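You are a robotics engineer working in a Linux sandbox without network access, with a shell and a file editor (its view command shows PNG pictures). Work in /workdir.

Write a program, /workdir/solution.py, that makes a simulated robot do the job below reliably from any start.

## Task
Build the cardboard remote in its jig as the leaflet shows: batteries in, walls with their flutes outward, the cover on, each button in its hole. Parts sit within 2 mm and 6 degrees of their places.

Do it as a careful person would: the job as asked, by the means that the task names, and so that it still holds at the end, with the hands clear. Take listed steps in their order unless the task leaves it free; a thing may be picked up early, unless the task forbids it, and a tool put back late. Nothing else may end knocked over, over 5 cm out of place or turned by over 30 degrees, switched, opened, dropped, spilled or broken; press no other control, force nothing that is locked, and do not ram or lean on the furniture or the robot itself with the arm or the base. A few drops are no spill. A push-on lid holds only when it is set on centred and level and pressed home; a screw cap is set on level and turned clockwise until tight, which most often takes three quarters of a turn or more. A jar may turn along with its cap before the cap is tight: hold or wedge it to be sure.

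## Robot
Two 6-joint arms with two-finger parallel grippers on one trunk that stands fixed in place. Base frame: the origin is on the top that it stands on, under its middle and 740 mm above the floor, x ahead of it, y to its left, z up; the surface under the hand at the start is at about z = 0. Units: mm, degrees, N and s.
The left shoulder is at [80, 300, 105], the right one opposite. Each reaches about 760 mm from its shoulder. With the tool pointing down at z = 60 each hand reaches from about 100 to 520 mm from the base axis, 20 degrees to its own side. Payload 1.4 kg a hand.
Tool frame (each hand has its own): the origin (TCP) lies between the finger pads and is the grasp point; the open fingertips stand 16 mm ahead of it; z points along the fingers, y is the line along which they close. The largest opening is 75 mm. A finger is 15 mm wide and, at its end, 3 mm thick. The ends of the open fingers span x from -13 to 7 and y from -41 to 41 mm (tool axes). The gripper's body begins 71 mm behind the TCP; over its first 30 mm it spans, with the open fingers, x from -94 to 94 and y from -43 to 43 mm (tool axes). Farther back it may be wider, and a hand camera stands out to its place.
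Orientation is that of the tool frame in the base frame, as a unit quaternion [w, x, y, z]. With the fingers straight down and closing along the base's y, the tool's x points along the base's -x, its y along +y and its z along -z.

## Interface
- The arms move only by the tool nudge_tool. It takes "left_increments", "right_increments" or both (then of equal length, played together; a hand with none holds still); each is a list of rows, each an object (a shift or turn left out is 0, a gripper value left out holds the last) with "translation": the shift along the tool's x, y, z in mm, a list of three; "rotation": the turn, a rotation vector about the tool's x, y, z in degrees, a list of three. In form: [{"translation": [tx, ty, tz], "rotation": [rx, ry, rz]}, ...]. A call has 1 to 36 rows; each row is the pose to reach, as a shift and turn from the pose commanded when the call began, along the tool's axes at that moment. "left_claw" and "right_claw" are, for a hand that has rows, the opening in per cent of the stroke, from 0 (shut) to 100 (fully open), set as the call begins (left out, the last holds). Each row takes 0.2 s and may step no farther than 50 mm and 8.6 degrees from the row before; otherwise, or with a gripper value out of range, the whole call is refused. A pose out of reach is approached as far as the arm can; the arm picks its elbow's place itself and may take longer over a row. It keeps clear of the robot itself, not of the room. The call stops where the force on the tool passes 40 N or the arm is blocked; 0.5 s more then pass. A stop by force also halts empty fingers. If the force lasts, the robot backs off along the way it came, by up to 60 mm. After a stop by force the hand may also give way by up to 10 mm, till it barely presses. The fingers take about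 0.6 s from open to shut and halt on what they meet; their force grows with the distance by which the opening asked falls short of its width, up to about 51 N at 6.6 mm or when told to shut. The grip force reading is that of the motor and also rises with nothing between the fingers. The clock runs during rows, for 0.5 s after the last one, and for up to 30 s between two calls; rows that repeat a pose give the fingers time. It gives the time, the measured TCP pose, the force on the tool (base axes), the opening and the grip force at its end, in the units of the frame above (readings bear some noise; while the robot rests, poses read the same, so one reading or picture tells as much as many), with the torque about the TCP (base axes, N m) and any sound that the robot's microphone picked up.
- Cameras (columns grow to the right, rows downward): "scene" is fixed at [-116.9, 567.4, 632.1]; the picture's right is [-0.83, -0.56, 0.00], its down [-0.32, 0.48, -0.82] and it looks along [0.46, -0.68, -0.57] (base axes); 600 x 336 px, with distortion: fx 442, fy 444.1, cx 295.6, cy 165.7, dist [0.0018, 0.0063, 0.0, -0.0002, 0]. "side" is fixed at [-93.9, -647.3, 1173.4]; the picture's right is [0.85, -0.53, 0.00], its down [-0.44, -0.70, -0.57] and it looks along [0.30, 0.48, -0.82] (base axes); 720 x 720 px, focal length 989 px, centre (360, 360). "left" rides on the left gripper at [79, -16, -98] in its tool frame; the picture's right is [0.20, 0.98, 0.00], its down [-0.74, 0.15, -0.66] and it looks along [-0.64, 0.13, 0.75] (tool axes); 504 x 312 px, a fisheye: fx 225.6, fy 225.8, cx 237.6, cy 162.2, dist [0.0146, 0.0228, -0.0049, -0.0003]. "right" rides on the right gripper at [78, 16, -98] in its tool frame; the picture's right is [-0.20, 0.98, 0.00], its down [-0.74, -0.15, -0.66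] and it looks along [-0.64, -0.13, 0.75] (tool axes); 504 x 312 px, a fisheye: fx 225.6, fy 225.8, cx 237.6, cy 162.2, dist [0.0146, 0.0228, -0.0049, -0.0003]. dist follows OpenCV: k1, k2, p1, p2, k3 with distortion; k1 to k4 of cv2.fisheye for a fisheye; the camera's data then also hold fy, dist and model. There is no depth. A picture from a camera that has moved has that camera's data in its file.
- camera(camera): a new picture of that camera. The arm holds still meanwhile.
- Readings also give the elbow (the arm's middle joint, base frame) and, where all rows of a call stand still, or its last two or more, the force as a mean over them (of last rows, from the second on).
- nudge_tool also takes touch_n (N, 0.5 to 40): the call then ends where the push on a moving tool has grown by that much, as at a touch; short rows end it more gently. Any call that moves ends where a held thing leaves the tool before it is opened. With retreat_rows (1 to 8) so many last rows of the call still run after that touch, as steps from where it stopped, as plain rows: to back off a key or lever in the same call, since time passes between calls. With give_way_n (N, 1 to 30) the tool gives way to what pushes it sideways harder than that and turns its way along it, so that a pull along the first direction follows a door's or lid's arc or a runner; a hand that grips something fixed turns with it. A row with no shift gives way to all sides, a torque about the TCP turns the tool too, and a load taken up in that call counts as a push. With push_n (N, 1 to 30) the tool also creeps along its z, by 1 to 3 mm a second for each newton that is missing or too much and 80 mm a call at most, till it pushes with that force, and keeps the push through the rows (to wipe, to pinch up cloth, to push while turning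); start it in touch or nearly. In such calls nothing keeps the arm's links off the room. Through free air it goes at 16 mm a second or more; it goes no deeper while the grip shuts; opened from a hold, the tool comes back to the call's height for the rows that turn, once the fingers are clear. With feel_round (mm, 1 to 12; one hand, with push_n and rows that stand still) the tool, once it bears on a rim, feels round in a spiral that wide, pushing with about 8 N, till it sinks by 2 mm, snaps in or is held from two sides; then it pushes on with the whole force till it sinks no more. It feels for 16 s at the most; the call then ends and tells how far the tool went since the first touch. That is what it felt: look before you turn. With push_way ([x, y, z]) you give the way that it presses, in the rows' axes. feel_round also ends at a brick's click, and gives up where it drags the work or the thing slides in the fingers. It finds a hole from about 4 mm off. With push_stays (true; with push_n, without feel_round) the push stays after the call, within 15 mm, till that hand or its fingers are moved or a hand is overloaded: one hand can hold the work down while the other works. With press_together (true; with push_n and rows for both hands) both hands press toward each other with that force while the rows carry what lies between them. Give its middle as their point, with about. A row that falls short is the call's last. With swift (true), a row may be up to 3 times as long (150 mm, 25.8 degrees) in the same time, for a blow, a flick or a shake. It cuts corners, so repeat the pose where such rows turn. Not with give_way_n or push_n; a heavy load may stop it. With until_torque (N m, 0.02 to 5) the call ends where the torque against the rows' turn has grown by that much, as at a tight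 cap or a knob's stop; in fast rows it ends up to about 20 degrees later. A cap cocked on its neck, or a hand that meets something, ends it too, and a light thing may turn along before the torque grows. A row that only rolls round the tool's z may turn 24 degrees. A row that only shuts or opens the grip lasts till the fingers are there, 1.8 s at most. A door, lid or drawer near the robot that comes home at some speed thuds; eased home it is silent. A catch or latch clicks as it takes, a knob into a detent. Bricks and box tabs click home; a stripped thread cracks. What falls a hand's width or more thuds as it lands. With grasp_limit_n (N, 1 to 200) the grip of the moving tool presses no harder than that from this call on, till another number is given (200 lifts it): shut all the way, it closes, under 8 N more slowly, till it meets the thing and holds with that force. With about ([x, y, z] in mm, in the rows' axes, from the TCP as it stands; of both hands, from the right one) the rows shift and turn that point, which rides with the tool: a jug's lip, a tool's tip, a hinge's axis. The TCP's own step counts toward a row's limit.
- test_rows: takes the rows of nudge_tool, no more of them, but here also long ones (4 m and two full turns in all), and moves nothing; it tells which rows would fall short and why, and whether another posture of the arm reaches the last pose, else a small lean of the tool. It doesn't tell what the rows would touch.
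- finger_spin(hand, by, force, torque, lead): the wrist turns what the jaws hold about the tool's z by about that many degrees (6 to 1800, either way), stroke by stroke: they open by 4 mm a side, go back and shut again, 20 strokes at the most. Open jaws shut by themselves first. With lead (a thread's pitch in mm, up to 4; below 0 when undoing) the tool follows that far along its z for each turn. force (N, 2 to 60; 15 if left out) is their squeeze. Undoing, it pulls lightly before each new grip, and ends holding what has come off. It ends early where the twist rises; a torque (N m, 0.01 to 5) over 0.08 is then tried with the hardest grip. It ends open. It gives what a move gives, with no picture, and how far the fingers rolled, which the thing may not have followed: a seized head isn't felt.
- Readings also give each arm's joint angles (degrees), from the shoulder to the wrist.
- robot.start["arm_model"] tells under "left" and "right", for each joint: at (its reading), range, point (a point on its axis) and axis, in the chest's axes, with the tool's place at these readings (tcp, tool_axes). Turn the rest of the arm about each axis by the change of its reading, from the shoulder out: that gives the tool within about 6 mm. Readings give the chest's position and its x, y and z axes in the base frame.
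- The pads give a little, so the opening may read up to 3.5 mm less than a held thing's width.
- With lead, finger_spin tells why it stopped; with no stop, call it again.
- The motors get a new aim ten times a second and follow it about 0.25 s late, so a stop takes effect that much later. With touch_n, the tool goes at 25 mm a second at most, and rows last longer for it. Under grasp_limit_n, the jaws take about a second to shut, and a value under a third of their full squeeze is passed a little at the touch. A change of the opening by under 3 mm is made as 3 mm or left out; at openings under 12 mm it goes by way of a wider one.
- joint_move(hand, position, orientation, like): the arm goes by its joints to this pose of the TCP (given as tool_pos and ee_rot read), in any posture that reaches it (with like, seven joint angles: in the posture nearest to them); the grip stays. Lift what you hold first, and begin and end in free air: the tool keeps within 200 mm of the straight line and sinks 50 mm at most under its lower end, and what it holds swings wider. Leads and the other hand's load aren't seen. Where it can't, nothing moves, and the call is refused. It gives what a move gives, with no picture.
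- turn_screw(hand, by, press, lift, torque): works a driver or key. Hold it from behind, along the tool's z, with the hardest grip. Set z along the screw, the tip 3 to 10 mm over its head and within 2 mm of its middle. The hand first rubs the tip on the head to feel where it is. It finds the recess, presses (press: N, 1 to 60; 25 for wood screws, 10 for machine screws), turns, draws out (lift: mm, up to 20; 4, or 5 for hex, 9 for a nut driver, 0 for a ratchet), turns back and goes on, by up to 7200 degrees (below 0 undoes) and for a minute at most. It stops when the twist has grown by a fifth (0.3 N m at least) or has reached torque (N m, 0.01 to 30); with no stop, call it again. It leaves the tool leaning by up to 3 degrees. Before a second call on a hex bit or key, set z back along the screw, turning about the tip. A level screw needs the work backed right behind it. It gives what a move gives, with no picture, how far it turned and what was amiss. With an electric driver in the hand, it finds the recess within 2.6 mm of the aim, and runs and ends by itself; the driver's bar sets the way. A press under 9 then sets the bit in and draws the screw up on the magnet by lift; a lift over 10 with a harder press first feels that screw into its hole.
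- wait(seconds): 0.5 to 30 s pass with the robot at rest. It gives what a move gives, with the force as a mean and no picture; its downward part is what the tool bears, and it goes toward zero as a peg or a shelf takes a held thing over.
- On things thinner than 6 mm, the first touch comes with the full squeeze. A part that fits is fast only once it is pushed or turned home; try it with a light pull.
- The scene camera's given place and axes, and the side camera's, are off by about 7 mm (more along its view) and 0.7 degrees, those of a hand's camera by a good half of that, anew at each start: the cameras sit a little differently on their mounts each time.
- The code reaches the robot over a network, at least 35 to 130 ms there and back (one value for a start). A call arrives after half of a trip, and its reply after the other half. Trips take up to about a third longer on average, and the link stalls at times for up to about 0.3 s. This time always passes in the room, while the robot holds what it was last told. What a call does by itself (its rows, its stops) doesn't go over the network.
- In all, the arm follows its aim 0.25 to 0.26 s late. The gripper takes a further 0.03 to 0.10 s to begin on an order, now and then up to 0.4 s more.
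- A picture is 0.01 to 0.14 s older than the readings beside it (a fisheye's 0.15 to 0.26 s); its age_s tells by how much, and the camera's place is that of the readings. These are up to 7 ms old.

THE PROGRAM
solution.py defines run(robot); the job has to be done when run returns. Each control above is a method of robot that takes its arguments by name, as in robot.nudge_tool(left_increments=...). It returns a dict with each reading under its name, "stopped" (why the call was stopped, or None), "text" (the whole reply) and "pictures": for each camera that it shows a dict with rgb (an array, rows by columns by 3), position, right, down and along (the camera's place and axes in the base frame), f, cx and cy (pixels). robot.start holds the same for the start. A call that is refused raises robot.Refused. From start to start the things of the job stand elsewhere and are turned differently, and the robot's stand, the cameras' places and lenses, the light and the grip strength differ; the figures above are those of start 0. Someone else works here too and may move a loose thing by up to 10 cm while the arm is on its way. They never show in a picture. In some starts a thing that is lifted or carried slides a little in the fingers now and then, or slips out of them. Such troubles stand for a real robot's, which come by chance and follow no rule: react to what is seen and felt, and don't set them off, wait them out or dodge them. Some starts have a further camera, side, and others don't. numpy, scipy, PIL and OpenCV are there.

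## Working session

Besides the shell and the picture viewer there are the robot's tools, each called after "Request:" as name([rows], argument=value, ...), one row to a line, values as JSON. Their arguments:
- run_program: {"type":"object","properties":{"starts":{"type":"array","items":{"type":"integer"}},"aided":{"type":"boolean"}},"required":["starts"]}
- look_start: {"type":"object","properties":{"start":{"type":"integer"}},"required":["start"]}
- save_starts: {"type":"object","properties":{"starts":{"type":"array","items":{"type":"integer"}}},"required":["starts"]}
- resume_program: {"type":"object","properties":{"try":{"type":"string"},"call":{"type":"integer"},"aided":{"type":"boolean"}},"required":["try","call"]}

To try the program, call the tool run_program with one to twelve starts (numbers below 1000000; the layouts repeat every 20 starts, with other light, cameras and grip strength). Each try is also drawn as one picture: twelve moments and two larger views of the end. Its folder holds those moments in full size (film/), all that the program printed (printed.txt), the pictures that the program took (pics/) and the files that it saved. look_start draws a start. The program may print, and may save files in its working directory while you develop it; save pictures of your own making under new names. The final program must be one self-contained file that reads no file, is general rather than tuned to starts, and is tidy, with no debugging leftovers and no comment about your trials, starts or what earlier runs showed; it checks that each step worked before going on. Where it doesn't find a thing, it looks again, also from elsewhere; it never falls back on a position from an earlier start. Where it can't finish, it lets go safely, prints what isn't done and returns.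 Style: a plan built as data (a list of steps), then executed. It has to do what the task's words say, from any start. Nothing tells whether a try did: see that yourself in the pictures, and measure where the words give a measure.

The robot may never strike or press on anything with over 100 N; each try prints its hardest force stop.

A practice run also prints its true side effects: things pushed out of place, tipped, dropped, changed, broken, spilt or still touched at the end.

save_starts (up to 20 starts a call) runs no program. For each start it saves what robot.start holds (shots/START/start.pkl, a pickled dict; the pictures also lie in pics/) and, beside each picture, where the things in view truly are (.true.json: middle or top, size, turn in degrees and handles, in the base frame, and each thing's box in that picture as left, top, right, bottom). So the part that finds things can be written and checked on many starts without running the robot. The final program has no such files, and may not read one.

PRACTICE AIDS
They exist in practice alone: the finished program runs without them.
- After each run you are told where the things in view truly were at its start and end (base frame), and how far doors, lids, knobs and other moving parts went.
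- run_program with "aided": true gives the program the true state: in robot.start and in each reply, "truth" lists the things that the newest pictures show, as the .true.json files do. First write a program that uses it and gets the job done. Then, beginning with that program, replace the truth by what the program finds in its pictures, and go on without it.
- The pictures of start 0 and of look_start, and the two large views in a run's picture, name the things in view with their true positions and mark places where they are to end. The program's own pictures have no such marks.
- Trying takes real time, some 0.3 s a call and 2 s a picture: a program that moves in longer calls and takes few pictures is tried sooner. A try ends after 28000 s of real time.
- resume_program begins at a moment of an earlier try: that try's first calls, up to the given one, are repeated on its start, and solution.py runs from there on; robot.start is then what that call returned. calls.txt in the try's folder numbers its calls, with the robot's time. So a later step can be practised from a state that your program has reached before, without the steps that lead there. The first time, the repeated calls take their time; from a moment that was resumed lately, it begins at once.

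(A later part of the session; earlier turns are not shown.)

```bash
cd /workdir && cat src/60_job.py
```

```text
# ---------------------------------------------------------------- the job

class Seat(NamedTuple):
    """Where a part belongs, in the frame of the base or of the cover."""
    name: str
    shape: Shape
    on: Shape
    place: tuple
    yaw: float


# Where the left hand looks from (x, y, z, heading); the right hand mirrors it.
SURVEY = [(-60, 300, 110, 0), (-60, 130, 100, 0), (-20, 120, 100, -90), (110, 200, 100, -90), (90, 280, 100, 0),
          (50, 280, 100, -90), (-30, 350, 100, -80), (-90, 290, 100, -80), (-70, 300, 100, 70)]
OUTSKIRTS = [(-70, 410, 110, 0), (90, 410, 110, 0), (170, 300, 110, 0), (110, 60, 110, 0), (-140, 30, 110, -70),
             (-160, 140, 110, -90)]
# Sideways offsets at which a part that has caught on a rim is tried again.
PROBES = [(0.0, 0.0)] * 2 + [(0.55 * k ** 0.5 * np.cos(2.4 * k), 0.55 * k ** 0.5 * np.sin(2.4 * k)) for k in range(1, 9)]
# Sides from which parts are looked at; for each, the camera's possible offsets from right above.
AROUND = ([(-55, 0)], [(20, -50)], [(20, 50)])
AROUND_WALL = ([(-70, 0)], [(70, 0), (70, -30), (70, 30)], [(35, -60)], [(35, 60)])
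SIDES = ([(-50, 25), (-50, -25)], [(20, 45), (20, -45), (0, 50), (0, -50)])


class Job:
    """The actions that the plan is made of."""

    def __init__(self, robot, shapes):
        self.arms = [Arm(robot, "right"), Arm(robot, "left")]
        self.bench = Bench([Thing(shape) for shape in sorted([BASE, *shapes], key=lambda shape: -shape.half.max())])
        self.working = None
        self.filled = {}

    # -- looking

    def use(self, arm):
        """Moves the other arm out of the way."""
        if self.working not in (None, arm):
            self.working.travel(self.working.true_base() @ tool_pose((230, self.working.side * 340, 110), 0))
        self.working = arm

    def look_from(self, arm, tool, wide=False):
        """The view with the tool at this pose, in a list; none if the arm does not get there."""
        self.use(arm)
        try:
            arm.travel(tool, 0)
        except Trouble:
            return []
        return [arm.look(wide=wide)]

    def views_from(self, stations, arm):
        views, planner = [], Planner(self.arms, self.bench)
        for x, y, z, yaw in stations:
            for nearer, lean in itertools.product((0, 15, 30, 45, 60), (0, 10, 20)):
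                tool = tool_pose((x - nearer, arm.side * y, z - nearer / 4), arm.side * yaw, lean)
                if arm.angles_for(tool) is not None and not planner.is_cramped(arm, tool):
                    views += self.look_from(arm, tool, wide=True)
                    break
        return views

    def view_from(self, place, offsets):
        """A close view of a place with the camera at one of these offsets from right above it, in a list; or none."""
        choices = []
        for arm, offset, yaw, lean in itertools.product(self.arms, offsets, range(-120, 121, 30), (0, 10, 20, 30)):
            sight = np.array([*offset[:2], 155.0])
            tool = tool_pose(place + sight, yaw, lean) @ pose(-arm.mount[:3, 3])
            ahead, aside = np.degrees(np.arcsin(unit(sight) @ tool[:3, :2]))
            if -8 < ahead < 22 and abs(aside) < 35:
                cost = lean + 0.05 * abs(yaw) + 0.5 * abs(ahead - 10) + 30 * (arm is not self.working)
                choices.append((cost, arm, tool))
        planner = Planner(self.arms, self.bench)
        stations = ((arm, tool) for _, arm, tool in sorted(choices, key=lambda choice: choice[0])
                    if planner.is_free(None, raised(tool, -8), 0) and planner.strain(arm, raised(tool, -25)) < np.inf
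                    and not planner.is_cramped(arm, tool))
        for arm, tool in itertools.islice(stations, 3):
            for view in self.look_from(arm, tool):
                if view.on_grid or not well_on_mat(place, 20):
                    return [view]
        return []

    def views_of(self, shape, place):
        """Close views of a place from all round."""
        return [view for offsets in (AROUND_WALL if shape.kind == "wall" else AROUND) for view in self.view_from(place, offsets)]

    def find(self, thing, place=None):
        """Finds a thing anew: around a place, then all over the table. What is found is checked from near by."""
        for stations in ([], SURVEY, SURVEY + OUTSKIRTS, SURVEY[::-1] + OUTSKIRTS)[place is None:]:
            views = [view for arm in self.arms for view in self.views_from(stations, arm)] or self.views_of(thing.shape, place)
            others = [other for other in self.bench.things if stations and not other.seated]
            self.bench.search(others or [thing], views)
            if thing.frame is not None and (stations or np.linalg.norm(thing.frame[:3, 3] - place) > 30):
                self.bench.search([thing], self.views_of(thing.shape, thing.frame[:3, 3]) + views * (thing.shape.kind == "wall"))
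            say('find', thing.shape.kind, len(stations), brief(thing.frame), TRACE[-3:])  # dev
            if thing.frame is not None:
                return
        raise Trouble("it is nowhere to be seen")

    def follow(self, thing, view):
        """Checks that a thing is still where it was, and corrects its pose. A wall seen edge on tells too little."""
        if thing.shape.kind != "wall":
            spread = np.minimum(self.bench.freedom(thing, thing.frame), (3, 3, 0.05, 0.3, 0.3, 10))
            frame, score = self.bench.refit(thing, [view], thing.frame, spread)
            say('follow', gap(frame, thing.frame), round(score, 2), view.on_grid)  # dev
            if score < 0.18:
                raise Trouble("it is no longer where it was")
            thing.frame = frame

    def watch(self, transfer, seat, loaded=True):
        """Looks with the thing in hand: the tool's pose, and that of the cover if the seat is in it, are known anew."""
        _, thing, arm, _, _, _ = transfer
        view = arm.look(loaded)
        thing.frame = arm.tool @ thing.held
        if not transfer.is_held():
            raise Trouble("it slipped out of the fingers")
        if seat and seat.on is COVER:
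            cover = self.bench.first(COVER)
            frame, score = self.bench.refit(cover, [view], cover.frame, (2, 2, 0.05, 0.05, 0.05, 1))
            say('cover', gap(frame, self.seat_pose(LID)), round(score, 2))  # dev
            cover.frame = frame if score > 0.35 else cover.frame
        return view

    def slide_by_sight(self, thing, view):
        """How far a battery or the cover has slid down in the fingers."""
        slides = np.arange(0, 12, 0.5)
        scores = match([view], thing.shape, thing.frame, (), -slides[:, None] * UP)
        slide = slides[scores.argmax()]
        return slide if slide >= 2 and scores.max() > max(scores[0] + 0.15, 0.35) else 0.0

    def slide_by_touch(self, transfer, seat):
        """How far a wall has slid down in the fingers: it is set down on the base beside its slots."""
        _, thing, arm, _, _, goal = transfer
        beside = goal @ pose((0, -3.2, TABS) if thing.shape is SHORT_WALL else (5, 0, TABS)) @ inverse(thing.held)
        height = gap(arm.tool, beside)[2] + TABS + 2.5
        arm.creep(raised(arm.tool, TABS + 2.5), 2, 0)
        arm.creep(raised(beside, height), 1, 4)
        arm.creep(raised(beside, -4), 0.7, 4)
        self.watch(transfer, seat)
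        return gap(arm.tool, beside)[2]

    def gauge(self, transfer, seat, by_touch=False):
        """Allows for a part's having slid down in the fingers, and returns by how much. A button's slide is harmless."""
        _, thing, arm, _, _, _ = transfer
        view, slide = self.watch(transfer, seat, thing.seated), 0.0
        if thing.shape in (BATTERY, COVER):
            slide = self.slide_by_sight(thing, view)
        elif thing.shape.kind == "wall" and by_touch:
            slide = np.clip(self.slide_by_touch(transfer, seat), 0, 9)
        if slide or by_touch: say('SLID', slide)  # dev
        thing.frame = raised(thing.frame, -slide)
        thing.held = inverse(arm.tool) @ thing.frame
        return slide

    # -- handling

    def pick(self, transfer):
        """Shuts the fingers on a thing, and notes how it is held."""
        _, thing, arm, width, take, _ = transfer
        grip, planner = inverse(thing.frame) @ take, Planner(self.arms, self.bench)
        opening = next((width + room for room in (20, 14, 10) if planner.is_free(thing, take, width + room + 3)), width + 7)
        self.use(arm)
        arm.arrive(raised(take, 24), opening=opening)
        self.follow(thing, arm.look())
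        bias = np.zeros(3)
        for allowed in (1.3, 1.3, 1.6, 2.0, 2.4):
            arm.creep(moved(thing.frame @ grip, -bias), 3, 10)
            self.follow(thing, arm.look())
            miss = gap(arm.tool, thing.frame @ grip)[:3]
            say('at', gap(arm.tool, thing.frame @ grip))  # dev
            if np.linalg.norm(miss * (1, 1, 0.8)) < allowed:
                break
            bias += 0.4 * np.clip(miss, -3, 3)
        else:
            raise Trouble("the fingers do not get down to it")
        arm.set_fingers(0, HANDLING[thing.shape.kind].force)
        if arm.width > width + 1.5:
            say('SHUT AGAIN', arm.width)  # dev
            arm.set_fingers(arm.width + 3.3)
            arm.creep(raised(arm.tool, 1.5), 1, 6)
            arm.set_fingers(0, HANDLING[thing.shape.kind].force)
        view = arm.look(loaded=True)
        say('shut', arm.width, width, gap(arm.tool, thing.frame @ grip))  # dev
        if not transfer.is_held():
            raise Trouble("the fingers did not get it")
        off = inverse(view.tool) @ thing.frame @ grip
        held = pose(off[:3, 3] * (1, 0, 1), turn_of(off) * (0, 1, 0)) @ inverse(grip)
        spread = np.kron(np.eye(2), view.tool[:3, :3]) * (2, 0.1, 0.02, 0.2, 0.04, 0.3)
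        frame, score = self.bench.refit(thing, [view], view.tool @ held, spread)
        say('inhand0', gap(inverse(view.tool) @ frame, held), round(score, 2))  # dev
        thing.held = inverse(view.tool) @ frame if thing.shape.kind != "wall" and score > 0.3 else held

    def bring(self, transfer, height):
        """Carries a thing to so high over its goal."""
        _, thing, arm, _, _, goal = transfer
        arm.play(arm.shaking(arm.line(raised(thing.frame @ inverse(thing.held), 10), 2.5), 0))
        thing.frame = None
        arm.arrive(raised(goal @ inverse(thing.held), height), 20)

    def home(self, transfer, seat):
        """The tool's pose when the held part sits in its seat."""
        return self.nearest_goal(seat, transfer.goal) @ inverse(transfer.thing.held)

    def lower(self, transfer, seat, level, aside):
        """Lowers the held part to a level over its seat, or below 0 presses it home; returns how far off it stays."""
        arm, aim = transfer.arm, moved(self.home(transfer, seat), (*aside, 0))
        over = arm.line(raised(aim, min(gap(arm.tool, aim)[2] + 2, level + 6.5) if level > 0 else level), 1.0)
        arm.play(arm.shaking(over + arm.line(raised(aim, level), 0.5, over[-1]), 4))
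        self.watch(transfer, seat)
        for depth in (15, 40) if level < 0 else ():
            if 1.0 < gap(arm.tool, aim)[2] < HANDLING[seat.shape.kind].rim - 0.7:
                arm.creep(raised(aim, -depth), 2, 2)
                arm.creep(raised(aim, level), 4, 2)
                self.watch(transfer, seat)
                say('pushed', depth)  # dev
        say('lower', level, aside, gap(arm.tool, self.home(transfer, seat)))  # dev
        return gap(arm.tool, aim)[:3]

    def insert(self, transfer, seat, rims):
        """Lowers the held part past each rim and home; where it catches, lifts it and tries beside."""
        arm, carrier = transfer.arm, self.bench.first(seat.on)
        levels = [rim - 4 for rim in rims] + [-3.0] * (seat.on is BASE)
        probes, probe, bias, step, catches, gauged = list(PROBES), np.zeros(2), np.zeros(2), 0, 0, False
        while step < len(levels):
            off = self.lower(transfer, seat, levels[step], probe - bias)
            if off[2] < max(levels[step] + 2.2, 1.4):
                probe, step = np.zeros(2), step + 1
                continue
            catches += levels[step] < TABS
            if not gauged and (catches == 3 or levels[step] < 0):
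                gauged = True
                if self.gauge(transfer, seat, by_touch=True) > 1.0:
                    probes = list(PROBES)
            arm.creep(raised(arm.tool_at(arm.aim), gap(arm.tool, arm.tool_at(arm.aim))[2] + 2.5), 2, 0)
            if not probes:
                raise Trouble("it does not go in")
            bias = 0.8 * bias + 0.4 * np.clip(off[:2] - bias, -1.5, 1.5)
            probe, step = np.array(probes.pop(0)), min(step, max(len(rims) - 1, 0))
        if seat.on is COVER:
            carrier.frame = moved(carrier.frame, np.clip(gap(self.seat_pose(LID), carrier.frame)[:3], -2, 2))
        arm.creep(raised(self.home(transfer, seat), HANDLING[seat.shape.kind].release), 1.5, 6)

    def centre(self, arm, thing, goal):
        """Shifts the held cover, which has some play on the walls, to the middle."""
        for _ in range(6):
            frame, score = self.bench.refit(thing, [arm.look(loaded=True)], goal, (2, 2, 0.1, 0.1, 0.1, 1))
            off = gap(goal, frame) * (1, 1, 0, 0, 0, 1)
            say('centre', off, score)  # dev
            if np.linalg.norm(off * (1, 1, 0, 0, 0, 1.2)) < 0.5 or score < 0.35:
                return
            arm.creep(moved(arm.tool_at(arm.aim), 0.7 * off[:3], 0.7 * off[3:]), 1, 8)

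    def release(self, arm, opening):
        """Opens the fingers, a little at first so that they do not flick the thing away, and lifts the hand."""
        if opening > arm.width + 6.5:
            arm.set_fingers(arm.width + 3.3)
        arm.set_fingers(max(opening, arm.width))
        arm.rise(22)

    def move(self, transfer, seat=None):
        """Carries out a transfer: into a seat, or else onto the mat. What does not get there is put back."""
        _, thing, arm, width, take, goal = transfer
        rims = [16.0] * (thing.shape is SHORT_WALL) + [HANDLING[thing.shape.kind].rim] if seat else [2.0]
        say('====', seat.name if seat else 'relay', arm.hand, round(transfer.cost), 'from', brief(thing.frame), 'to', brief(goal), 'lean', round(lean_of(take)), 'yaw', round(heading(-take[:3, 0])))  # dev
        self.pick(transfer)
        origin = thing.frame
        try:
            if thing.seated:
                rims = []
                arm.creep(raised(goal @ inverse(thing.held), 1.5), 1, 2)
            else:
                self.bring(transfer, rims[0] + 8)
            self.gauge(transfer, seat)
            if seat:
                self.insert(transfer, seat, rims)
            else:
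                arm.creep(goal @ inverse(thing.held), 1)
        except Trouble:
            if transfer.is_held() and not thing.seated:
                arm.arrive(raised(origin @ inverse(thing.held), 12), 20)
                arm.look()
                arm.creep(origin @ inverse(thing.held), 0.7)
            raise
        if seat is LID:
            self.centre(arm, thing, goal)
        self.release(arm, width + (4.5 if seat and seat.on is COVER else 9))
        thing.frame = self.nearest_goal(seat, goal) if seat else goal

    # -- checking

    def seat_pose(self, seat):
        return self.bench.first(seat.on).frame @ pose(seat.place, (0, 0, seat.yaw))

    def goals(self, seat):
        """All poses in which a part sits right."""
        period = max(seat.shape.period, 30)
        return [self.seat_pose(seat) @ pose(turn=(0, 0, yaw)) for yaw in range(0, 360, period)]

    def nearest_goal(self, seat, frame):
        return min(self.goals(seat), key=lambda goal: np.linalg.norm(gap(goal, frame)[3:]))

    def measure(self, seat, given=()):
        """The pose of a placed part as the given views or else closer ones show it, or None; and its gap from the seat."""
        thing = self.filled[seat]
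        goal = self.nearest_goal(seat, thing.frame)
        views = given or self.views_of(seat.shape, goal[:3, 3])
        spread = {"battery": (1, 1, 1, 1, 0.1, 1), "cover": (3, 3, 1, 1, 1, 1),
                  "round": (0.3, 0.3, 2, 1, 1, 0.1)}.get(seat.shape.kind, (0.3, 0.3, 2, 1, 1, 3))
        boxes = self.bench.boxes(goal[:3, 3], 120, thing) + [JIG, PAD]
        fits = [self.bench.refit(thing, views, raised(goal, height), spread) if seat is LID
                else fit(views, seat.shape, raised(goal, height), spread, boxes) for height in (0, 4, 8, 13)]
        frame, score = max(fits, key=lambda found: found[1] - 0.005 * found[0][2, 3])
        say('measure', seat.name, gap(frame, goal), round(score, 2))  # dev
        if score > 0.28:
            return frame, gap(frame, goal)
        return self.measure(seat) if given else (None, np.full(6, np.inf))

    def wall_lean(self, seat):
        """How far a placed wall's top is out from where it belongs, by its outer edge as seen from over the inside."""
        goal, covered = self.seat_pose(seat), self.bench.first(COVER).seated
        inward, along = goal[:3, 1] * (4 if covered else 45), goal[:3, 0]
        outward = np.arange(-7, 11, 0.25)
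        xs, ys = np.meshgrid(np.linspace(-0.4, 0.4, 21) * seat.shape.half[0], -1.5 - outward)
        for view in self.view_from(goal[:3, 3], [inward + step * along for step in (0, -30, 30, -70, 70)]):
            pixels = view.project(carry(goal, np.dstack([xs, ys, np.full(xs.shape, 8.0)])))
            card = np.median(sum(paint_at(view, pixels, PAINTS.index(paint)) for paint in ("card", "red")), axis=1)
            fall = card[:-8] - card[8:]
            lean = outward[4:-4][fall.argmax()]
            say('lean', seat.name, lean, round(float(fall.max()), 2), ''.join(str(int(c * 9.9)) for c in card[::2]), view.eye.round())  # dev
            if covered:
                return lean if lean > 4.5 and fall.max() > 0.3 else 0.0
            return lean if fall.max() > 0.25 else np.inf
        return 0.0

    # -- putting right

    def straighten(self, seat):
        """Takes a leaning wall between the fingers, which stands it up, and presses it down."""
        thing = self.filled[seat]
        thing.frame = self.seat_pose(seat)
        transfer = Planner(self.arms, self.bench).best([thing], [thing.frame])
        if transfer is None:
            raise Trouble("no hand gets to it")
        _, _, arm, width, take, _ = transfer
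        self.use(arm)
        arm.arrive(raised(take, 16), opening=width + 20)
        arm.look()
        arm.creep(raised(take, 2), 2, 10)
        for opening in (width + 10, width + 4):
            arm.set_fingers(opening)
        arm.set_fingers(0, HANDLING["wall"].force)
        thing.seated = arm.width > width - 2
        arm.creep(raised(take, -4), 1, 0)
        arm.creep(raised(take, 2), 1.5, 10)
        self.release(arm, width + 9)

    def poke(self, start, end, headings):
        """Moves the shut fingertips from one point to another and back."""
        planner = Planner(self.arms, self.bench)
        tools = [(lean, arm, tool_pose(start, yaw, lean) @ pose((-lean / 6, 0, -TIP)))
                 for lean, arm, yaw in itertools.product((0, 15, 30), self.arms, headings)]
        _, arm, tool = min(tools, key=lambda choice: choice[0] + planner.strain(*choice[1:]))
        self.use(arm)
        arm.arrive(raised(tool, 16), opening=0)
        arm.look()
        arm.creep(tool, 3, 0)
        arm.creep(moved(tool, end - start), 1, 4)
        arm.creep(tool, 3, 0)
        arm.rise(22)

    def press(self, seat):
        """Presses down a part that stands proud."""
        thing = self.filled[seat]
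        top = thing.frame[:3, 3] + UP * seat.shape.half[2]
        self.poke(top + 8 * UP, top + UP * (gap(self.seat_pose(seat), thing.frame)[2] - 8), (0, 90, -90))

    def tuck(self, seat):
        """Pushes a wall that leans out from under the cover back in, from where it falls upright."""
        start, end = carry(self.seat_pose(seat), [(0, -22, 1.5), (0, -7.5, 1.5)])
        self.poke(start, end, (seat.yaw, seat.yaw + 180))

    # -- the plan's actions

    def survey(self):
        """Finds the jig and all parts."""
        views = []
        for arm in self.arms:
            self.use(arm)
            arm.find_itself()
            views += self.views_from(SURVEY, arm)
        base = self.bench.first(BASE)
        base.frame, score = fit(views, BASE, pose((0, 0, BASE_Z)), (3, 3, 0.01, 0.01, 0.01, 2))
        base.seated = True
        if score < LIKELY:
            raise Trouble("the base is not in the jig")
        self.bench.note_leaflet(views)
        say('leaflet', self.bench.leaflet, brief(base.frame))  # dev
        self.bench.search([thing for thing in self.bench.things if not thing.seated], views)
        self.bench.note_stands()
        for thing in self.bench.things: say('found', thing.shape.kind, PAINTS[thing.shape.colour], brief(thing.frame), round(thing.score, 2))  # dev

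    def choose(self, things, seat, relayed):
        """The next transfer toward a seat, and whether it ends there. An awkward one is split in two."""
        planner = Planner(self.arms, self.bench)
        direct = planner.best(things, self.goals(seat), 0, HANDLING[seat.shape.kind].release)
        if direct and (relayed or direct.cost < 60 or seat.on is BASE):
            return direct, True
        relay = planner.relay(direct.thing if direct else things[0])
        return (direct, True) if direct and not (relay and relay.cost < direct.cost - 20) else (relay, False)

    def place(self, seat):
        """Puts a part into its seat, standing it up or bringing it nearer first if need be."""
        things = [thing for thing in self.bench.things if thing.shape is seat.shape and not thing.seated]
        relayed = False
        for _ in range(9):
            if all(thing.frame is None for thing in things):
                self.find(things[0])
            known = [thing for thing in things if thing.frame is not None]
            transfer, direct = self.choose(known, seat, relayed)
            if transfer is None:
                say('no transfer', brief(known[0].frame))  # dev
                self.find(known[0], known[0].frame[:3, 3])
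                continue
            _, thing, arm, width, _, goal = transfer
            try:
                self.move(transfer, seat if direct else None)
                relayed, done = not direct, direct
            except Trouble as trouble:
                print(f"The {seat.name}: {trouble}; looking again.")
                say('TROUBLE', trouble)  # dev
                thing.failed.append(transfer)
                self.release(arm, width + 7)
                done = False
            place = np.r_[carry(arm.tool, (0, 0, TIP))[:2], 18]
            self.filled[seat] = thing
            if done or (direct and np.linalg.norm(place - goal[:3, 3]) < 40 and self.fell_in(seat, goal)):
                thing.seated = True
                return
            self.find(thing, place)
        raise Trouble("it could not be put in")

    def fell_in(self, seat, goal):
        """Whether a part that was lost over its seat shows there."""
        self.filled[seat].frame = goal
        if seat.shape.kind == "wall":
            return self.wall_lean(seat) < np.inf
        return self.measure(seat)[1][2] < 3

    def check(self, seats):
        """Looks at placed parts, and puts right what does not sit well."""
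        for slack in (0, 0, 0.3, 0.5, 0.6, 0.6):
            views = [view for y, offsets in itertools.product((60, -50), SIDES)
                     if any(seat.shape.kind != "wall" and abs(seat.place[1] - y) < 80 for seat in seats)
                     for view in self.view_from(np.array([0, y, 25.0]), offsets)]
            faulty = [seat for seat in seats if not self.sits_well(seat, views, slack)]
            if not faulty:
                return
            for seat in sorted(faulty, key=lambda seat: seat is LID):
                print(f"The {seat.name} does not sit well; putting it right.")
                self.mend(seat)
        raise Trouble("not sitting well: " + ", ".join(seat.name for seat in faulty))

    def sits_well(self, seat, views, slack):
        """Whether a part sits well. Its pose is noted, and whether it counts as seated at all."""
        if seat.shape.kind == "wall":
            return abs(self.wall_lean(seat)) < 1.8 + slack
        thing = self.filled[seat]
        thing.frame, off = self.measure(seat, views)
        aside, tilt = np.linalg.norm(off[:2]) + np.radians(abs(off[5])) * 0.7 * seat.shape.half.max(), np.linalg.norm(off[3:5])
        if aside < (1.0 if seat is LID else 1.8) + slack and off[2] < 1.8 + slack and max(tilt, abs(off[5])) < 5:
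            thing.frame = moved(thing.frame, -off[:3] * UP, -off[3:] * (1, 1, 0))
            return True
        buttoned = any(other.on is COVER and self.filled[other].seated for other in self.filled)
        thing.seated = (off[2] < 1.8 or buttoned) if seat is LID else 1 < off[2] < 9 and aside < 2
        return False

    def mend(self, seat):
        """Puts right a part that does not sit well."""
        thing = self.filled[seat]
        say('MEND', seat.name, thing.seated)  # dev
        try:
            if seat.shape.kind == "wall":
                (self.tuck if self.bench.first(COVER).seated else self.straighten)(seat)
            elif thing.seated and seat is LID:
                thing.frame = self.seat_pose(seat) if thing.frame is None else thing.frame
                for transfer in filter(None, [Planner(self.arms, self.bench).best([thing], self.goals(seat))]):
                    self.move(transfer, seat)
            elif thing.seated:
                self.press(seat)
        except Trouble as trouble:
            print(f"The {seat.name}: {trouble}.")
            say('TROUBLE', trouble)  # dev
            self.release(self.working, self.working.width + 9)
        if not thing.seated:
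            if seat.shape.kind == "wall" or thing.frame is None:
                self.find(thing, self.seat_pose(seat)[:3, 3])
            self.place(seat)

    def withdraw(self):
        self.use(None)
```

```bash
cd /workdir && cat src/50_grips.py src/32_bench.py
```

```text
# ---------------------------------------------------------------- choosing a grip

LEANS = (-35.0, 45.0)
UP = np.array([0.0, 0.0, 1.0])


class Handling(NamedTuple):
    """How a kind of part is gripped and put in."""
    headings: tuple  # the hand's headings in the part's frame
    spots: tuple  # the points of the part that may lie between the pads
    force: float
    rim: float  # the height over its seat at which it can catch on the seat's rim
    release: float  # the height over its seat at which it is let go


def button_handling(step):
    return Handling(tuple(range(0, 360, step)), ((0, 0, 8), (0, 0, 4)), 12, 14.1, 4.5)


HANDLING = {"battery": Handling((0, 180), ((0, 0, 2),), 15, 4.5, 0),
            "wall": Handling((0, 180), ((0, 0, 5), (10, 0, 5), (-10, 0, 5)), 20, TABS, 0),
            "cover": Handling((90, 270), ((0, 0, -1), (0, -20, -1), (0, -40, -1)), 14, 5.0, 0),
            "arrow": button_handling(30), "round": button_handling(30),
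            "square": button_handling(90), "bar": button_handling(90)}


class Transfer(NamedTuple):
    """One way to take a thing and put it down elsewhere."""
    cost: float
    thing: Thing
    arm: Arm
    width: float
    take: np.ndarray  # the tool's pose as it takes the thing
    goal: np.ndarray  # the thing's pose as it is let go

    def is_held(self):
        return max(self.width - 3.5, 1.5) < self.arm.width < self.width + 1.5


@functools.cache
def hand_points(opening):
    """Points all over the fingers, the gripper's body and the camera, in the tool's frame."""
    sections = np.concatenate([np.linspace(lower, upper, 5) for lower, upper in zip(FINGER_SECTIONS, FINGER_SECTIONS[1:])])
    fingers = [(x, side * (y + opening / 2), z) for z, back, pad, outer in sections for side in (1, -1)
               for x in np.linspace(back, FINGER_FRONT, int(3 - back / 6)) for y in (pad, outer)]
    body = itertools.product(np.linspace(-94, 10, 9), np.linspace(-60, 60, 11), (-71, -101))
    camera = itertools.product((68, 80, 92), np.linspace(-30, 30, 7), (-87, -110))
    return np.array([*fingers, *body, *camera])


def lean_of(tool):
    return np.degrees(np.arctan2(-tool[2, 0], -tool[2, 2]))


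def grips(thing):
    """The tool's poses in the thing's frame that suit how it lies, each with its width and a cost."""
    shape, handling = thing.shape, HANDLING[thing.shape.kind]
    up = thing.frame[2, :3]
    turned = shape.kind in ("round", "arrow")
    tipped = tilt_of(thing.frame) > 10
    first = heading(up) if turned and tipped else 0
    for yaw, angle in itertools.product(handling.headings, range(-180, 180, 5)):
        turn = tool_pose((0, 0, 0), first + yaw, angle)
        lean = lean_of(thing.frame @ turn)
        if LEANS[0] - 1 < lean < LEANS[1] + 1 and abs(up @ turn[:3, 1]) < 0.55 and (tipped or angle % 10 == 0 or abs(angle) > 30):
            width = 2 * (shape.half[0] if turned else np.abs(turn[:3, 1]) @ shape.half)
            for (rank, spot), lift in itertools.product(enumerate(handling.spots), (0, 2, 4) if tipped else (0, 1.2, 2.4)):
                cost = abs(lean) + 0.3 * width + 6 * rank + 2 * lift + 40 * abs(up @ turn[:3, 1])
                yield moved(turn, spot + lift * up) @ pose((0, 0, -11)), width, cost


class Planner:
    """Finds the easiest way to bring a thing to one of several poses."""

    def __init__(self, arms, bench):
        self.arms, self.bench = arms, bench
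        self.memory = {}

    def is_free(self, thing, tool, opening):
        """Whether the open hand has room here."""
        key = (thing, np.round(tool, 2).tobytes(), opening)
        if key not in self.memory:
            points = carry(tool, hand_points(opening))
            self.memory[key] = self.bench.clearance(points, self.bench.boxes(tool[:3, 3], 120, thing)) > 0.7
        return self.memory[key]

    def strain(self, arm, tool):
        """How awkward this pose is for the arm; infinite if it is out of reach."""
        key = (arm, np.round(tool, 2).tobytes())
        if key not in self.memory:
            across = -arm.side * carry(inverse(arm.true_base()), tool[:3, 3])[1]
            angles = arm.angles_for(tool, margin=2.5) if across < 200 else None
            self.memory[key] = np.inf
            if angles is not None and arm.angles_for(raised(tool, 32), angles, margin=1.5) is not None:
                self.memory[key] = 0.05 * abs(angles[5]) + max(72 - angles[2], 0) ** 2 / 30 + 0.04 * max(across, 0)
        return self.memory[key]

    def is_cramped(self, arm, tool):
        """Whether the robot's own body is in the way of this pose."""
        angles = arm.angles_for(tool, margin=0.5)
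        if angles is None:
            return True
        key = (arm, np.round(angles / 2).tobytes())
        if key not in self.memory:
            self.memory[key] = arm.is_near_body(angles) and arm.is_cramped(angles)
        return self.memory[key]

    def options(self, thing, goals, slack):
        """Transfers to these goals, which the thing may miss by a tilt of up to slack; reach and room unchecked."""
        choices = list(grips(thing))
        for goal in goals:
            turning = np.linalg.norm(gap(goal, thing.frame)[3:]) * (0.02 if thing.shape.kind in HOLES else 0.5)
            for grip, width, cost in choices:
                put = goal @ grip
                lean = lean_of(put)
                for tilt in range(0, slack + 1, 6) if abs(put[2, 1]) < 0.1 else ():
                    eased = lean - np.sign(lean) * tilt
                    if LEANS[0] - 1 < eased < LEANS[1] + 1 and tilt <= abs(lean):
                        tilted = moved(goal, turn=np.sign(lean) * tilt * put[:3, 1]) if tilt else goal
                        tilted = raised(tilted, thing.shape.depth(tilted) - thing.shape.depth(goal))
                        yield cost + abs(eased) + 1.5 * tilt + turning, thing, grip, width, tilted

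    def best(self, things, goals, slack=0, release=0.0):
        """The cheapest transfer of one of these things to one of these poses, or None."""
        best = None
        options = [option for thing in things for option in self.options(thing, goals, slack)]
        for cost, thing, grip, width, goal in sorted(options, key=lambda option: option[0]):
            if best and cost >= best.cost:
                break
            take, put = thing.frame @ grip, goal @ grip
            if self.is_free(thing, take, width + 7) and self.is_free(thing, raised(put, release), width + 4):
                cost += 15 * (not self.is_free(thing, take, width + 16))
                for arm in self.arms:
                    total = cost + self.strain(arm, take) + 30 * thing.failures(arm, take)
                    total += self.strain(arm, put) if total < np.inf else 0
                    if total < (best.cost if best else np.inf) and not any(self.is_cramped(arm, at) for at in (take, put)):
                        best = Transfer(total, thing, arm, width, take, goal)
        return best

    def spots(self, thing):
        """Free places on the mat, well within the arms' reach."""
        ahead = self.arms[0].true_base()[:2, 3] + (270, 0)
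        places = np.array(list(itertools.product(range(-140, 61, 20), range(-300, 301, 20))), float)
        boxes = self.bench.boxes(np.zeros(3), 600, thing) + self.bench.stands
        room = np.min([(np.abs((places - frame[:2, 3]) @ frame[:2, :2]) - half[:2]).max(1) for frame, half in boxes], 0)
        room -= min(thing.shape.half.max(), 30)
        for wish in (ahead + (0, 80 * np.sign(thing.frame[1, 3])), ahead, thing.frame[:2, 3]):
            costs = np.where(room > 12, np.linalg.norm(places - wish, axis=1) - 3 * np.minimum(room, 50), np.inf)
            if costs.min() < np.inf:
                room[np.linalg.norm(places - places[costs.argmin()], axis=1) < 45] = 0
                yield places[costs.argmin()]

    def relay(self, thing):
        """A transfer to a free place where the thing stands, or else lies, better than now; or None."""
        shape = thing.shape
        upright = [pose(turn=(0, 0, yaw)) for yaw in range(0, 360, 30 if shape.kind in ("round", "arrow") else 90)]
        if tilt_of(thing.frame) > 135:
            lying = [pose(turn=(side, 0, 0)) @ turn for side in (90, -90) for turn in upright]
        else:
            level = moved(thing.frame, -thing.frame[:3, 3], (90 - tilt_of(thing.frame)) * unit(np.cross(UP, thing.frame[:3, 2])))
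            lying = [moved(level, turn=(0, 0, yaw - heading(level[:3, 2]))) for yaw in (90, -90)]
        for turns, place in itertools.product((upright, lying)[:1 + (shape.kind in HOLES)], list(self.spots(thing))):
            transfer = self.best([thing], [moved(turn, (*place, MAT_Z + shape.depth(turn))) for turn in turns], 18, 0.5)
            if transfer:
                return transfer
        return None


# ---------------------------------------------------------------- finding the parts

CELL = 2.0
CELLS = np.stack(np.meshgrid(np.arange(-270, 241, CELL), np.arange(-480, 481, CELL), indexing="ij"), -1)
LEAFLET_X, LEAFLET_SLOPE = 149.0, np.tan(np.radians(30))
JIG = (pose((0, 0, 11)), np.array([39, 115, 3.5]))
PAD = (pose((0, -25.2, 18)), np.array([20.5, 71.3, 3.2]))
STANDS = {"wall": 8.0, "cover": 12.0, "battery": 2.0}
SHIFTS = 1.3 * np.array(list(itertools.product(range(-3, 4), range(-3, 4), [0])))
LIKELY, SURE = 0.22, 0.42


class Thing:
    """A part, and its pose while that is known."""

    def __init__(self, shape):
        self.shape = shape
        self.frame = None
        self.score = 0.0  # dev
        self.held = None  # its pose in the frame of the tool that took it last
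        self.seated = False
        self.failed = []

    def failures(self, arm, take):
        """How often this arm has failed with it from about this pose."""
        return sum(transfer.arm is arm and np.abs(gap(transfer.take, take)).max() < 14 for transfer in self.failed)


def tilt_of(frame):
    return np.degrees(np.arccos(np.clip(frame[2, 2], -1, 1)))


def beyond_mat(points):
    """How far outside the mat's edge these points are, along x and y; 0 on the mat."""
    return points[..., :2] - np.clip(points[..., :2], (MAT_X[0], MAT_Y[0]), (MAT_X[1], MAT_Y[1]))


def well_on_mat(points, margin):
    return ~beyond_mat(points + margin * np.sign(points)).any(-1)


def best_views(views, shape, frame):
    """The nearest views that have a good part of the shape in sight."""
    pixels = [view.project(carry(frame, shape.points)) for view in views]
    seeing = [view for view, pixel in zip(views, pixels) if (view.shows(pixel) * sample(view.clear, pixel)).mean() > 0.35]
    return sorted(seeing, key=lambda view: np.linalg.norm(view.eye - frame[:3, 3]))[:3 if shape.kind in HOLES else 7]


def nearest_hole(thing, cover):
    return min(HOLES[thing.shape.kind], key=lambda hole: np.linalg.norm(carry(cover, (*hole, 0)) - thing.frame[:3, 3]))


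def is_mat_edge(shape, frame, score):
    """Whether what half looks like a wall is just the mat's edge."""
    return shape.kind == "wall" and score < SURE and not well_on_mat(frame[:3, 3], 15)


def attitudes(shape):
    """The ways in which a shape can rest on a level top."""
    step = 15 if shape.half.max() < 40 else 3
    rests = [((0, 0, 0), shape.period)]
    if shape.kind in HOLES:
        rests += [((90, 0, 0), 360), ((180, 0, 0), shape.period)] + [((0, 90, 0), 360)] * (shape is BAR)
    if shape.kind == "wall":
        rests += [((90, 0, 0), 180)]
    return [pose(turn=(0, 0, yaw)) @ pose(turn=tip) for tip, period in rests for yaw in range(0, period, step)]


def rest_height(shape, turn):
    """How high a part's middle is over the mat; some kinds come on stands."""
    return shape.depth(turn) + STANDS.get(shape.kind, 0.0) * (tilt_of(turn) < 10)


def blob_filter(points):
    """A filter that answers to a patch like these points, seen from above, with nothing like it around."""
    radius = int(np.abs(points[:, :2]).max() / CELL) + 5
    patch = np.zeros((2 * radius + 1,) * 2, np.uint8)
    cv2.fillConvexPoly(patch, cv2.convexHull(np.round(points[:, 1::-1] / CELL + radius).astype(np.int32)), 1)
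    rim = cv2.dilate(patch, np.ones((9, 9), np.uint8)) - cv2.dilate(patch, np.ones((5, 5), np.uint8))
    return (patch / patch.sum() - rim / rim.sum()).astype(np.float32)


class Bench:
    """What is known about the things on the table."""

    def __init__(self, things):
        self.things = things
        self.leaflet = (-240.0, 240.0)
        self.stands = [JIG, PAD]

    def first(self, shape):
        return next(thing for thing in self.things if thing.shape is shape)

    def note_leaflet(self, views):
        """Finds the leaflet's side edges."""
        row = int((LEAFLET_X + 18 - CELLS[0, 0, 0]) / CELL)
        bare = CELLS[row, self.colour_maps(views)[10.0][PAINTS.index("card"), row] > 0.7, 1]
        self.leaflet = (bare[bare < -150].max(initial=-260.0) - 5, bare[bare > 150].min(initial=260.0) + 5)

    def beside_leaflet(self, points):
        return np.maximum(self.leaflet[0] - points[..., 1], points[..., 1] - self.leaflet[1])

    def clearance(self, points, boxes):
        """How far the nearest of these points is from table, mat, leaflet, stands and boxes."""
        mat = np.maximum(points[:, 2] - MAT_Z, np.linalg.norm(beyond_mat(points), axis=1))
        leaflet = np.maximum(0.87 * (LEAFLET_X + LEAFLET_SLOPE * points[:, 2] - points[:, 0]), self.beside_leaflet(points))
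        apart = [(np.abs(carry(inverse(frame), points)) - half).max(1).min() for frame, half in boxes + self.stands]
        return min(points[:, 2].min(), mat.min(), leaflet.min() - 3, *apart)

    def note_stands(self):
        """Adds the stands under the parts to the jig and the pad, as things to keep clear of."""
        for thing in self.known():
            blocks = {"wall": [((0, 0, -12), (0.85 * thing.shape.half[0], 9, 4))],
                      "cover": [((0, y, -8), (21, 6, 6)) for y in (-70, 70)],
                      "battery": [((x, 0, -4), (4, 9, 4)) for x in (-16, 16)]}.get(thing.shape.kind, [])
            self.stands += [(thing.frame @ pose(place), np.array(half)) for place, half in blocks]

    def known(self, *without):
        return [thing for thing in self.things if thing.frame is not None and thing not in without]

    def boxes(self, place, reach, *without):
        """The things near a place, as (pose, half size)."""
        return [(thing.frame, thing.shape.half) for thing in self.known(*without) if thing.shape is not BASE
                and (np.abs(carry(inverse(thing.frame), place)) < thing.shape.half + reach).all()]

    def floor(self, points, without=None):
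        """The height of what a thing would rest on at these points."""
        height = np.where(beyond_mat(points).any(-1), 0.0, MAT_Z)
        for thing in self.known(without):
            if thing.shape in (BASE, COVER):
                local = (points[..., :2] - thing.frame[:2, 3]) @ thing.frame[:2, :2]
                top = thing.frame[2, 3] + thing.shape.half[2]
                height = np.where((np.abs(local) < thing.shape.half[:2]).all(-1), np.maximum(height, top), height)
        return height

    def colour_maps(self, views):
        """Maps of the colours at the heights of standing and of lying parts."""
        floor, maps = self.floor(CELLS), {}
        for height in (10.0, 17.0, 25.0):
            points = np.dstack([CELLS, floor + height])
            total, weight = np.zeros((len(HUES),) + floor.shape, np.float32), np.full(floor.shape, 0.02, np.float32)
            for view in views:
                nearness = 200 ** 2 / ((points - view.eye) ** 2).sum(2)
                seen = nearness > 0.3
                pixels = view.project(points[seen])
                share = nearness[seen] ** 2 * view.shows(pixels) * sample(view.clear, pixels)
                total[:, seen] += share * np.stack([sample(colour, pixels) for colour in paint_maps(view)[:len(HUES)]])
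                weight[seen] += share
            maps[height] = total / weight
        return maps

    def guesses(self, thing, maps):
        """For each of the likeliest places of a thing, the poses that it might have there."""
        shape = thing.shape
        free = np.ones(CELLS.shape[:2], np.uint8)
        for other in self.known(thing):
            if other.shape.colour == shape.colour or (other.shape is BASE and PAINTS[shape.colour] == "grey"):
                points = other.shape.points * (1, 4 if other.shape.kind == "wall" else 1, 1)
                cells = np.round((carry(other.frame, points)[:, :2] - CELLS[0, 0]) / CELL)
                cv2.fillConvexPoly(free, cv2.convexHull(cells[:, ::-1].astype(np.int32)), 0)
        free = cv2.erode(free, np.ones((3, 3), np.uint8))
        inside = well_on_mat(CELLS, np.array([25, 10]))
        turns, answers = attitudes(shape), []
        for turn in turns:
            painted = carry(turn, shape.points[shape.paints == shape.colour])
            top = rest_height(shape, turn) + 0.6 * painted[:, 2].max()
            colours = maps[min(maps, key=lambda height: abs(height - top))]
            answers.append(cv2.filter2D(colours[shape.colour] * free, -1, blob_filter(painted)))
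            if shape.kind == "wall":
                answers[-1] += 0.7 * cv2.filter2D((colours[shape.colour] + colours[PAINTS.index("card")]) * free * inside,
                                                  -1, blob_filter(carry(turn, shape.points * (1, 2.5, 1))))
        before_leaflet = np.where(self.beside_leaflet(CELLS) < 15, (LEAFLET_X - CELLS[..., 0]) / 25, 1)
        answers = np.stack(answers) * (cv2.erode(free, np.ones((5, 5), np.uint8)) * np.clip(before_leaflet, 0, 1))
        best = answers.max(0)
        for _ in range(7):
            peak = np.unravel_index(best.argmax(), best.shape)
            distance = np.linalg.norm(CELLS - CELLS[peak], axis=2)
            nearby = answers[:, distance < 9]
            poses = []
            for index in np.argsort(-nearby.max(1))[:8 if shape.half.max() > 40 else 70]:
                if nearby[index].max() > max(0.6 * best[peak], 0.04):
                    poses += self.resting(thing, turns[index], CELLS[distance < 9][nearby[index].argmax()])
            best[distance < 10 + 0.7 * shape.half.max()] = 0
            if poses:
                yield poses

    def resting(self, thing, turn, place):
        """The poses in which a thing may rest at a place: on the top there, in its stand, or over the mat's edge."""
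        poses = [moved(turn, (*place, self.floor(place, thing) + rest_height(thing.shape, turn)))]
        outward = beyond_mat(place * 1.02)
        if tilt_of(turn) < 10 and thing.shape.kind in HOLES and 0 < np.linalg.norm(outward) < 25:
            tip = 28 * np.cross((0, 0, 1), (*unit(outward), 0))
            poses.append(moved(turn, (*(place - 3 * unit(outward)), 15.5), tip))
        return poses

    def settle(self, thing, views, poses):
        """The pose near one of these that fits the views best, and its match."""
        shape, place = thing.shape, poses[0][:3, 3]
        boxes = self.boxes(place, shape.half.max() + 15, thing)
        scores = np.array([match(views, shape, frame, boxes, SHIFTS) for frame in poses])
        results = []
        for index in np.argsort(-scores.max(1))[:4]:
            guess = moved(poses[index], SHIFTS[scores[index].argmax()])
            frame, score = fit(views, shape, guess, self.freedom(thing, guess), boxes)
            results.append((frame, (score + colour_match(views, shape, frame)) / 2))
        return max(results, key=lambda result: result[1])

    def freedom(self, thing, frame):
        """How far a resting thing's pose may be from a guess."""
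        if thing.shape.kind not in HOLES:
            return 5, 5, 1, 0.3, 0.3, 10
        if tilt_of(frame) < 10:
            return 5, 5, 0.05, 0.1, 0.1, 0.1 if thing.shape.kind == "round" else 20
        return 5, 5, 0.3, 2, 2, 20

    def refit(self, thing, views, guess, spread):
        """The pose within some millimetres of the guess at which the views show a thing, and its match."""
        riders = [other for other in self.known() if thing.shape is COVER and other.seated and other.shape.kind in HOLES]
        shape = cover_with(tuple((rider.shape, nearest_hole(rider, guess)) for rider in riders)) if riders else thing.shape
        boxes = self.boxes(guess[:3, 3], shape.half.max() + 15, thing, *riders)
        scores = match(views, shape, guess, boxes, SHIFTS) - 0.02 * np.linalg.norm(SHIFTS, axis=1)
        return fit(views, shape, guess, spread, boxes, moved(guess, SHIFTS[scores.argmax()]))

    def is_taken(self, thing, frame):
        """Whether another known thing, or the jig, is where this one would be."""
        points, margin = carry(frame, thing.shape.points), 10 if thing.shape.kind == "wall" else 0
        boxes = [(box, half + margin) for box, half in self.boxes(frame[:3, 3], 110, thing)] + [JIG]
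        return any((np.abs(carry(inverse(box), points)) < half).all(1).mean() > 0.25 for box, half in boxes)

    def search(self, things, views):
        """Looks for these things all over the views."""
        for thing in things:
            thing.frame = None
        maps = self.colour_maps(views)
        for least, thing in itertools.product((SURE, LIKELY), things):
            for poses in self.guesses(thing, maps) if thing.frame is None else ():
                frame, score = self.settle(thing, best_views(views, thing.shape, poses[0]), poses)
                TRACE.append((thing.shape.kind, frame[:3, 3].round().tolist(), round(tilt_of(frame)), round(float(score), 2)))  # dev
                if score > least and not self.is_taken(thing, frame) and not is_mat_edge(thing.shape, frame, score):
                    thing.frame, least = frame, score
                    thing.score = score  # dev
                if least > SURE:
                    break


TRACE = []  # dev
```

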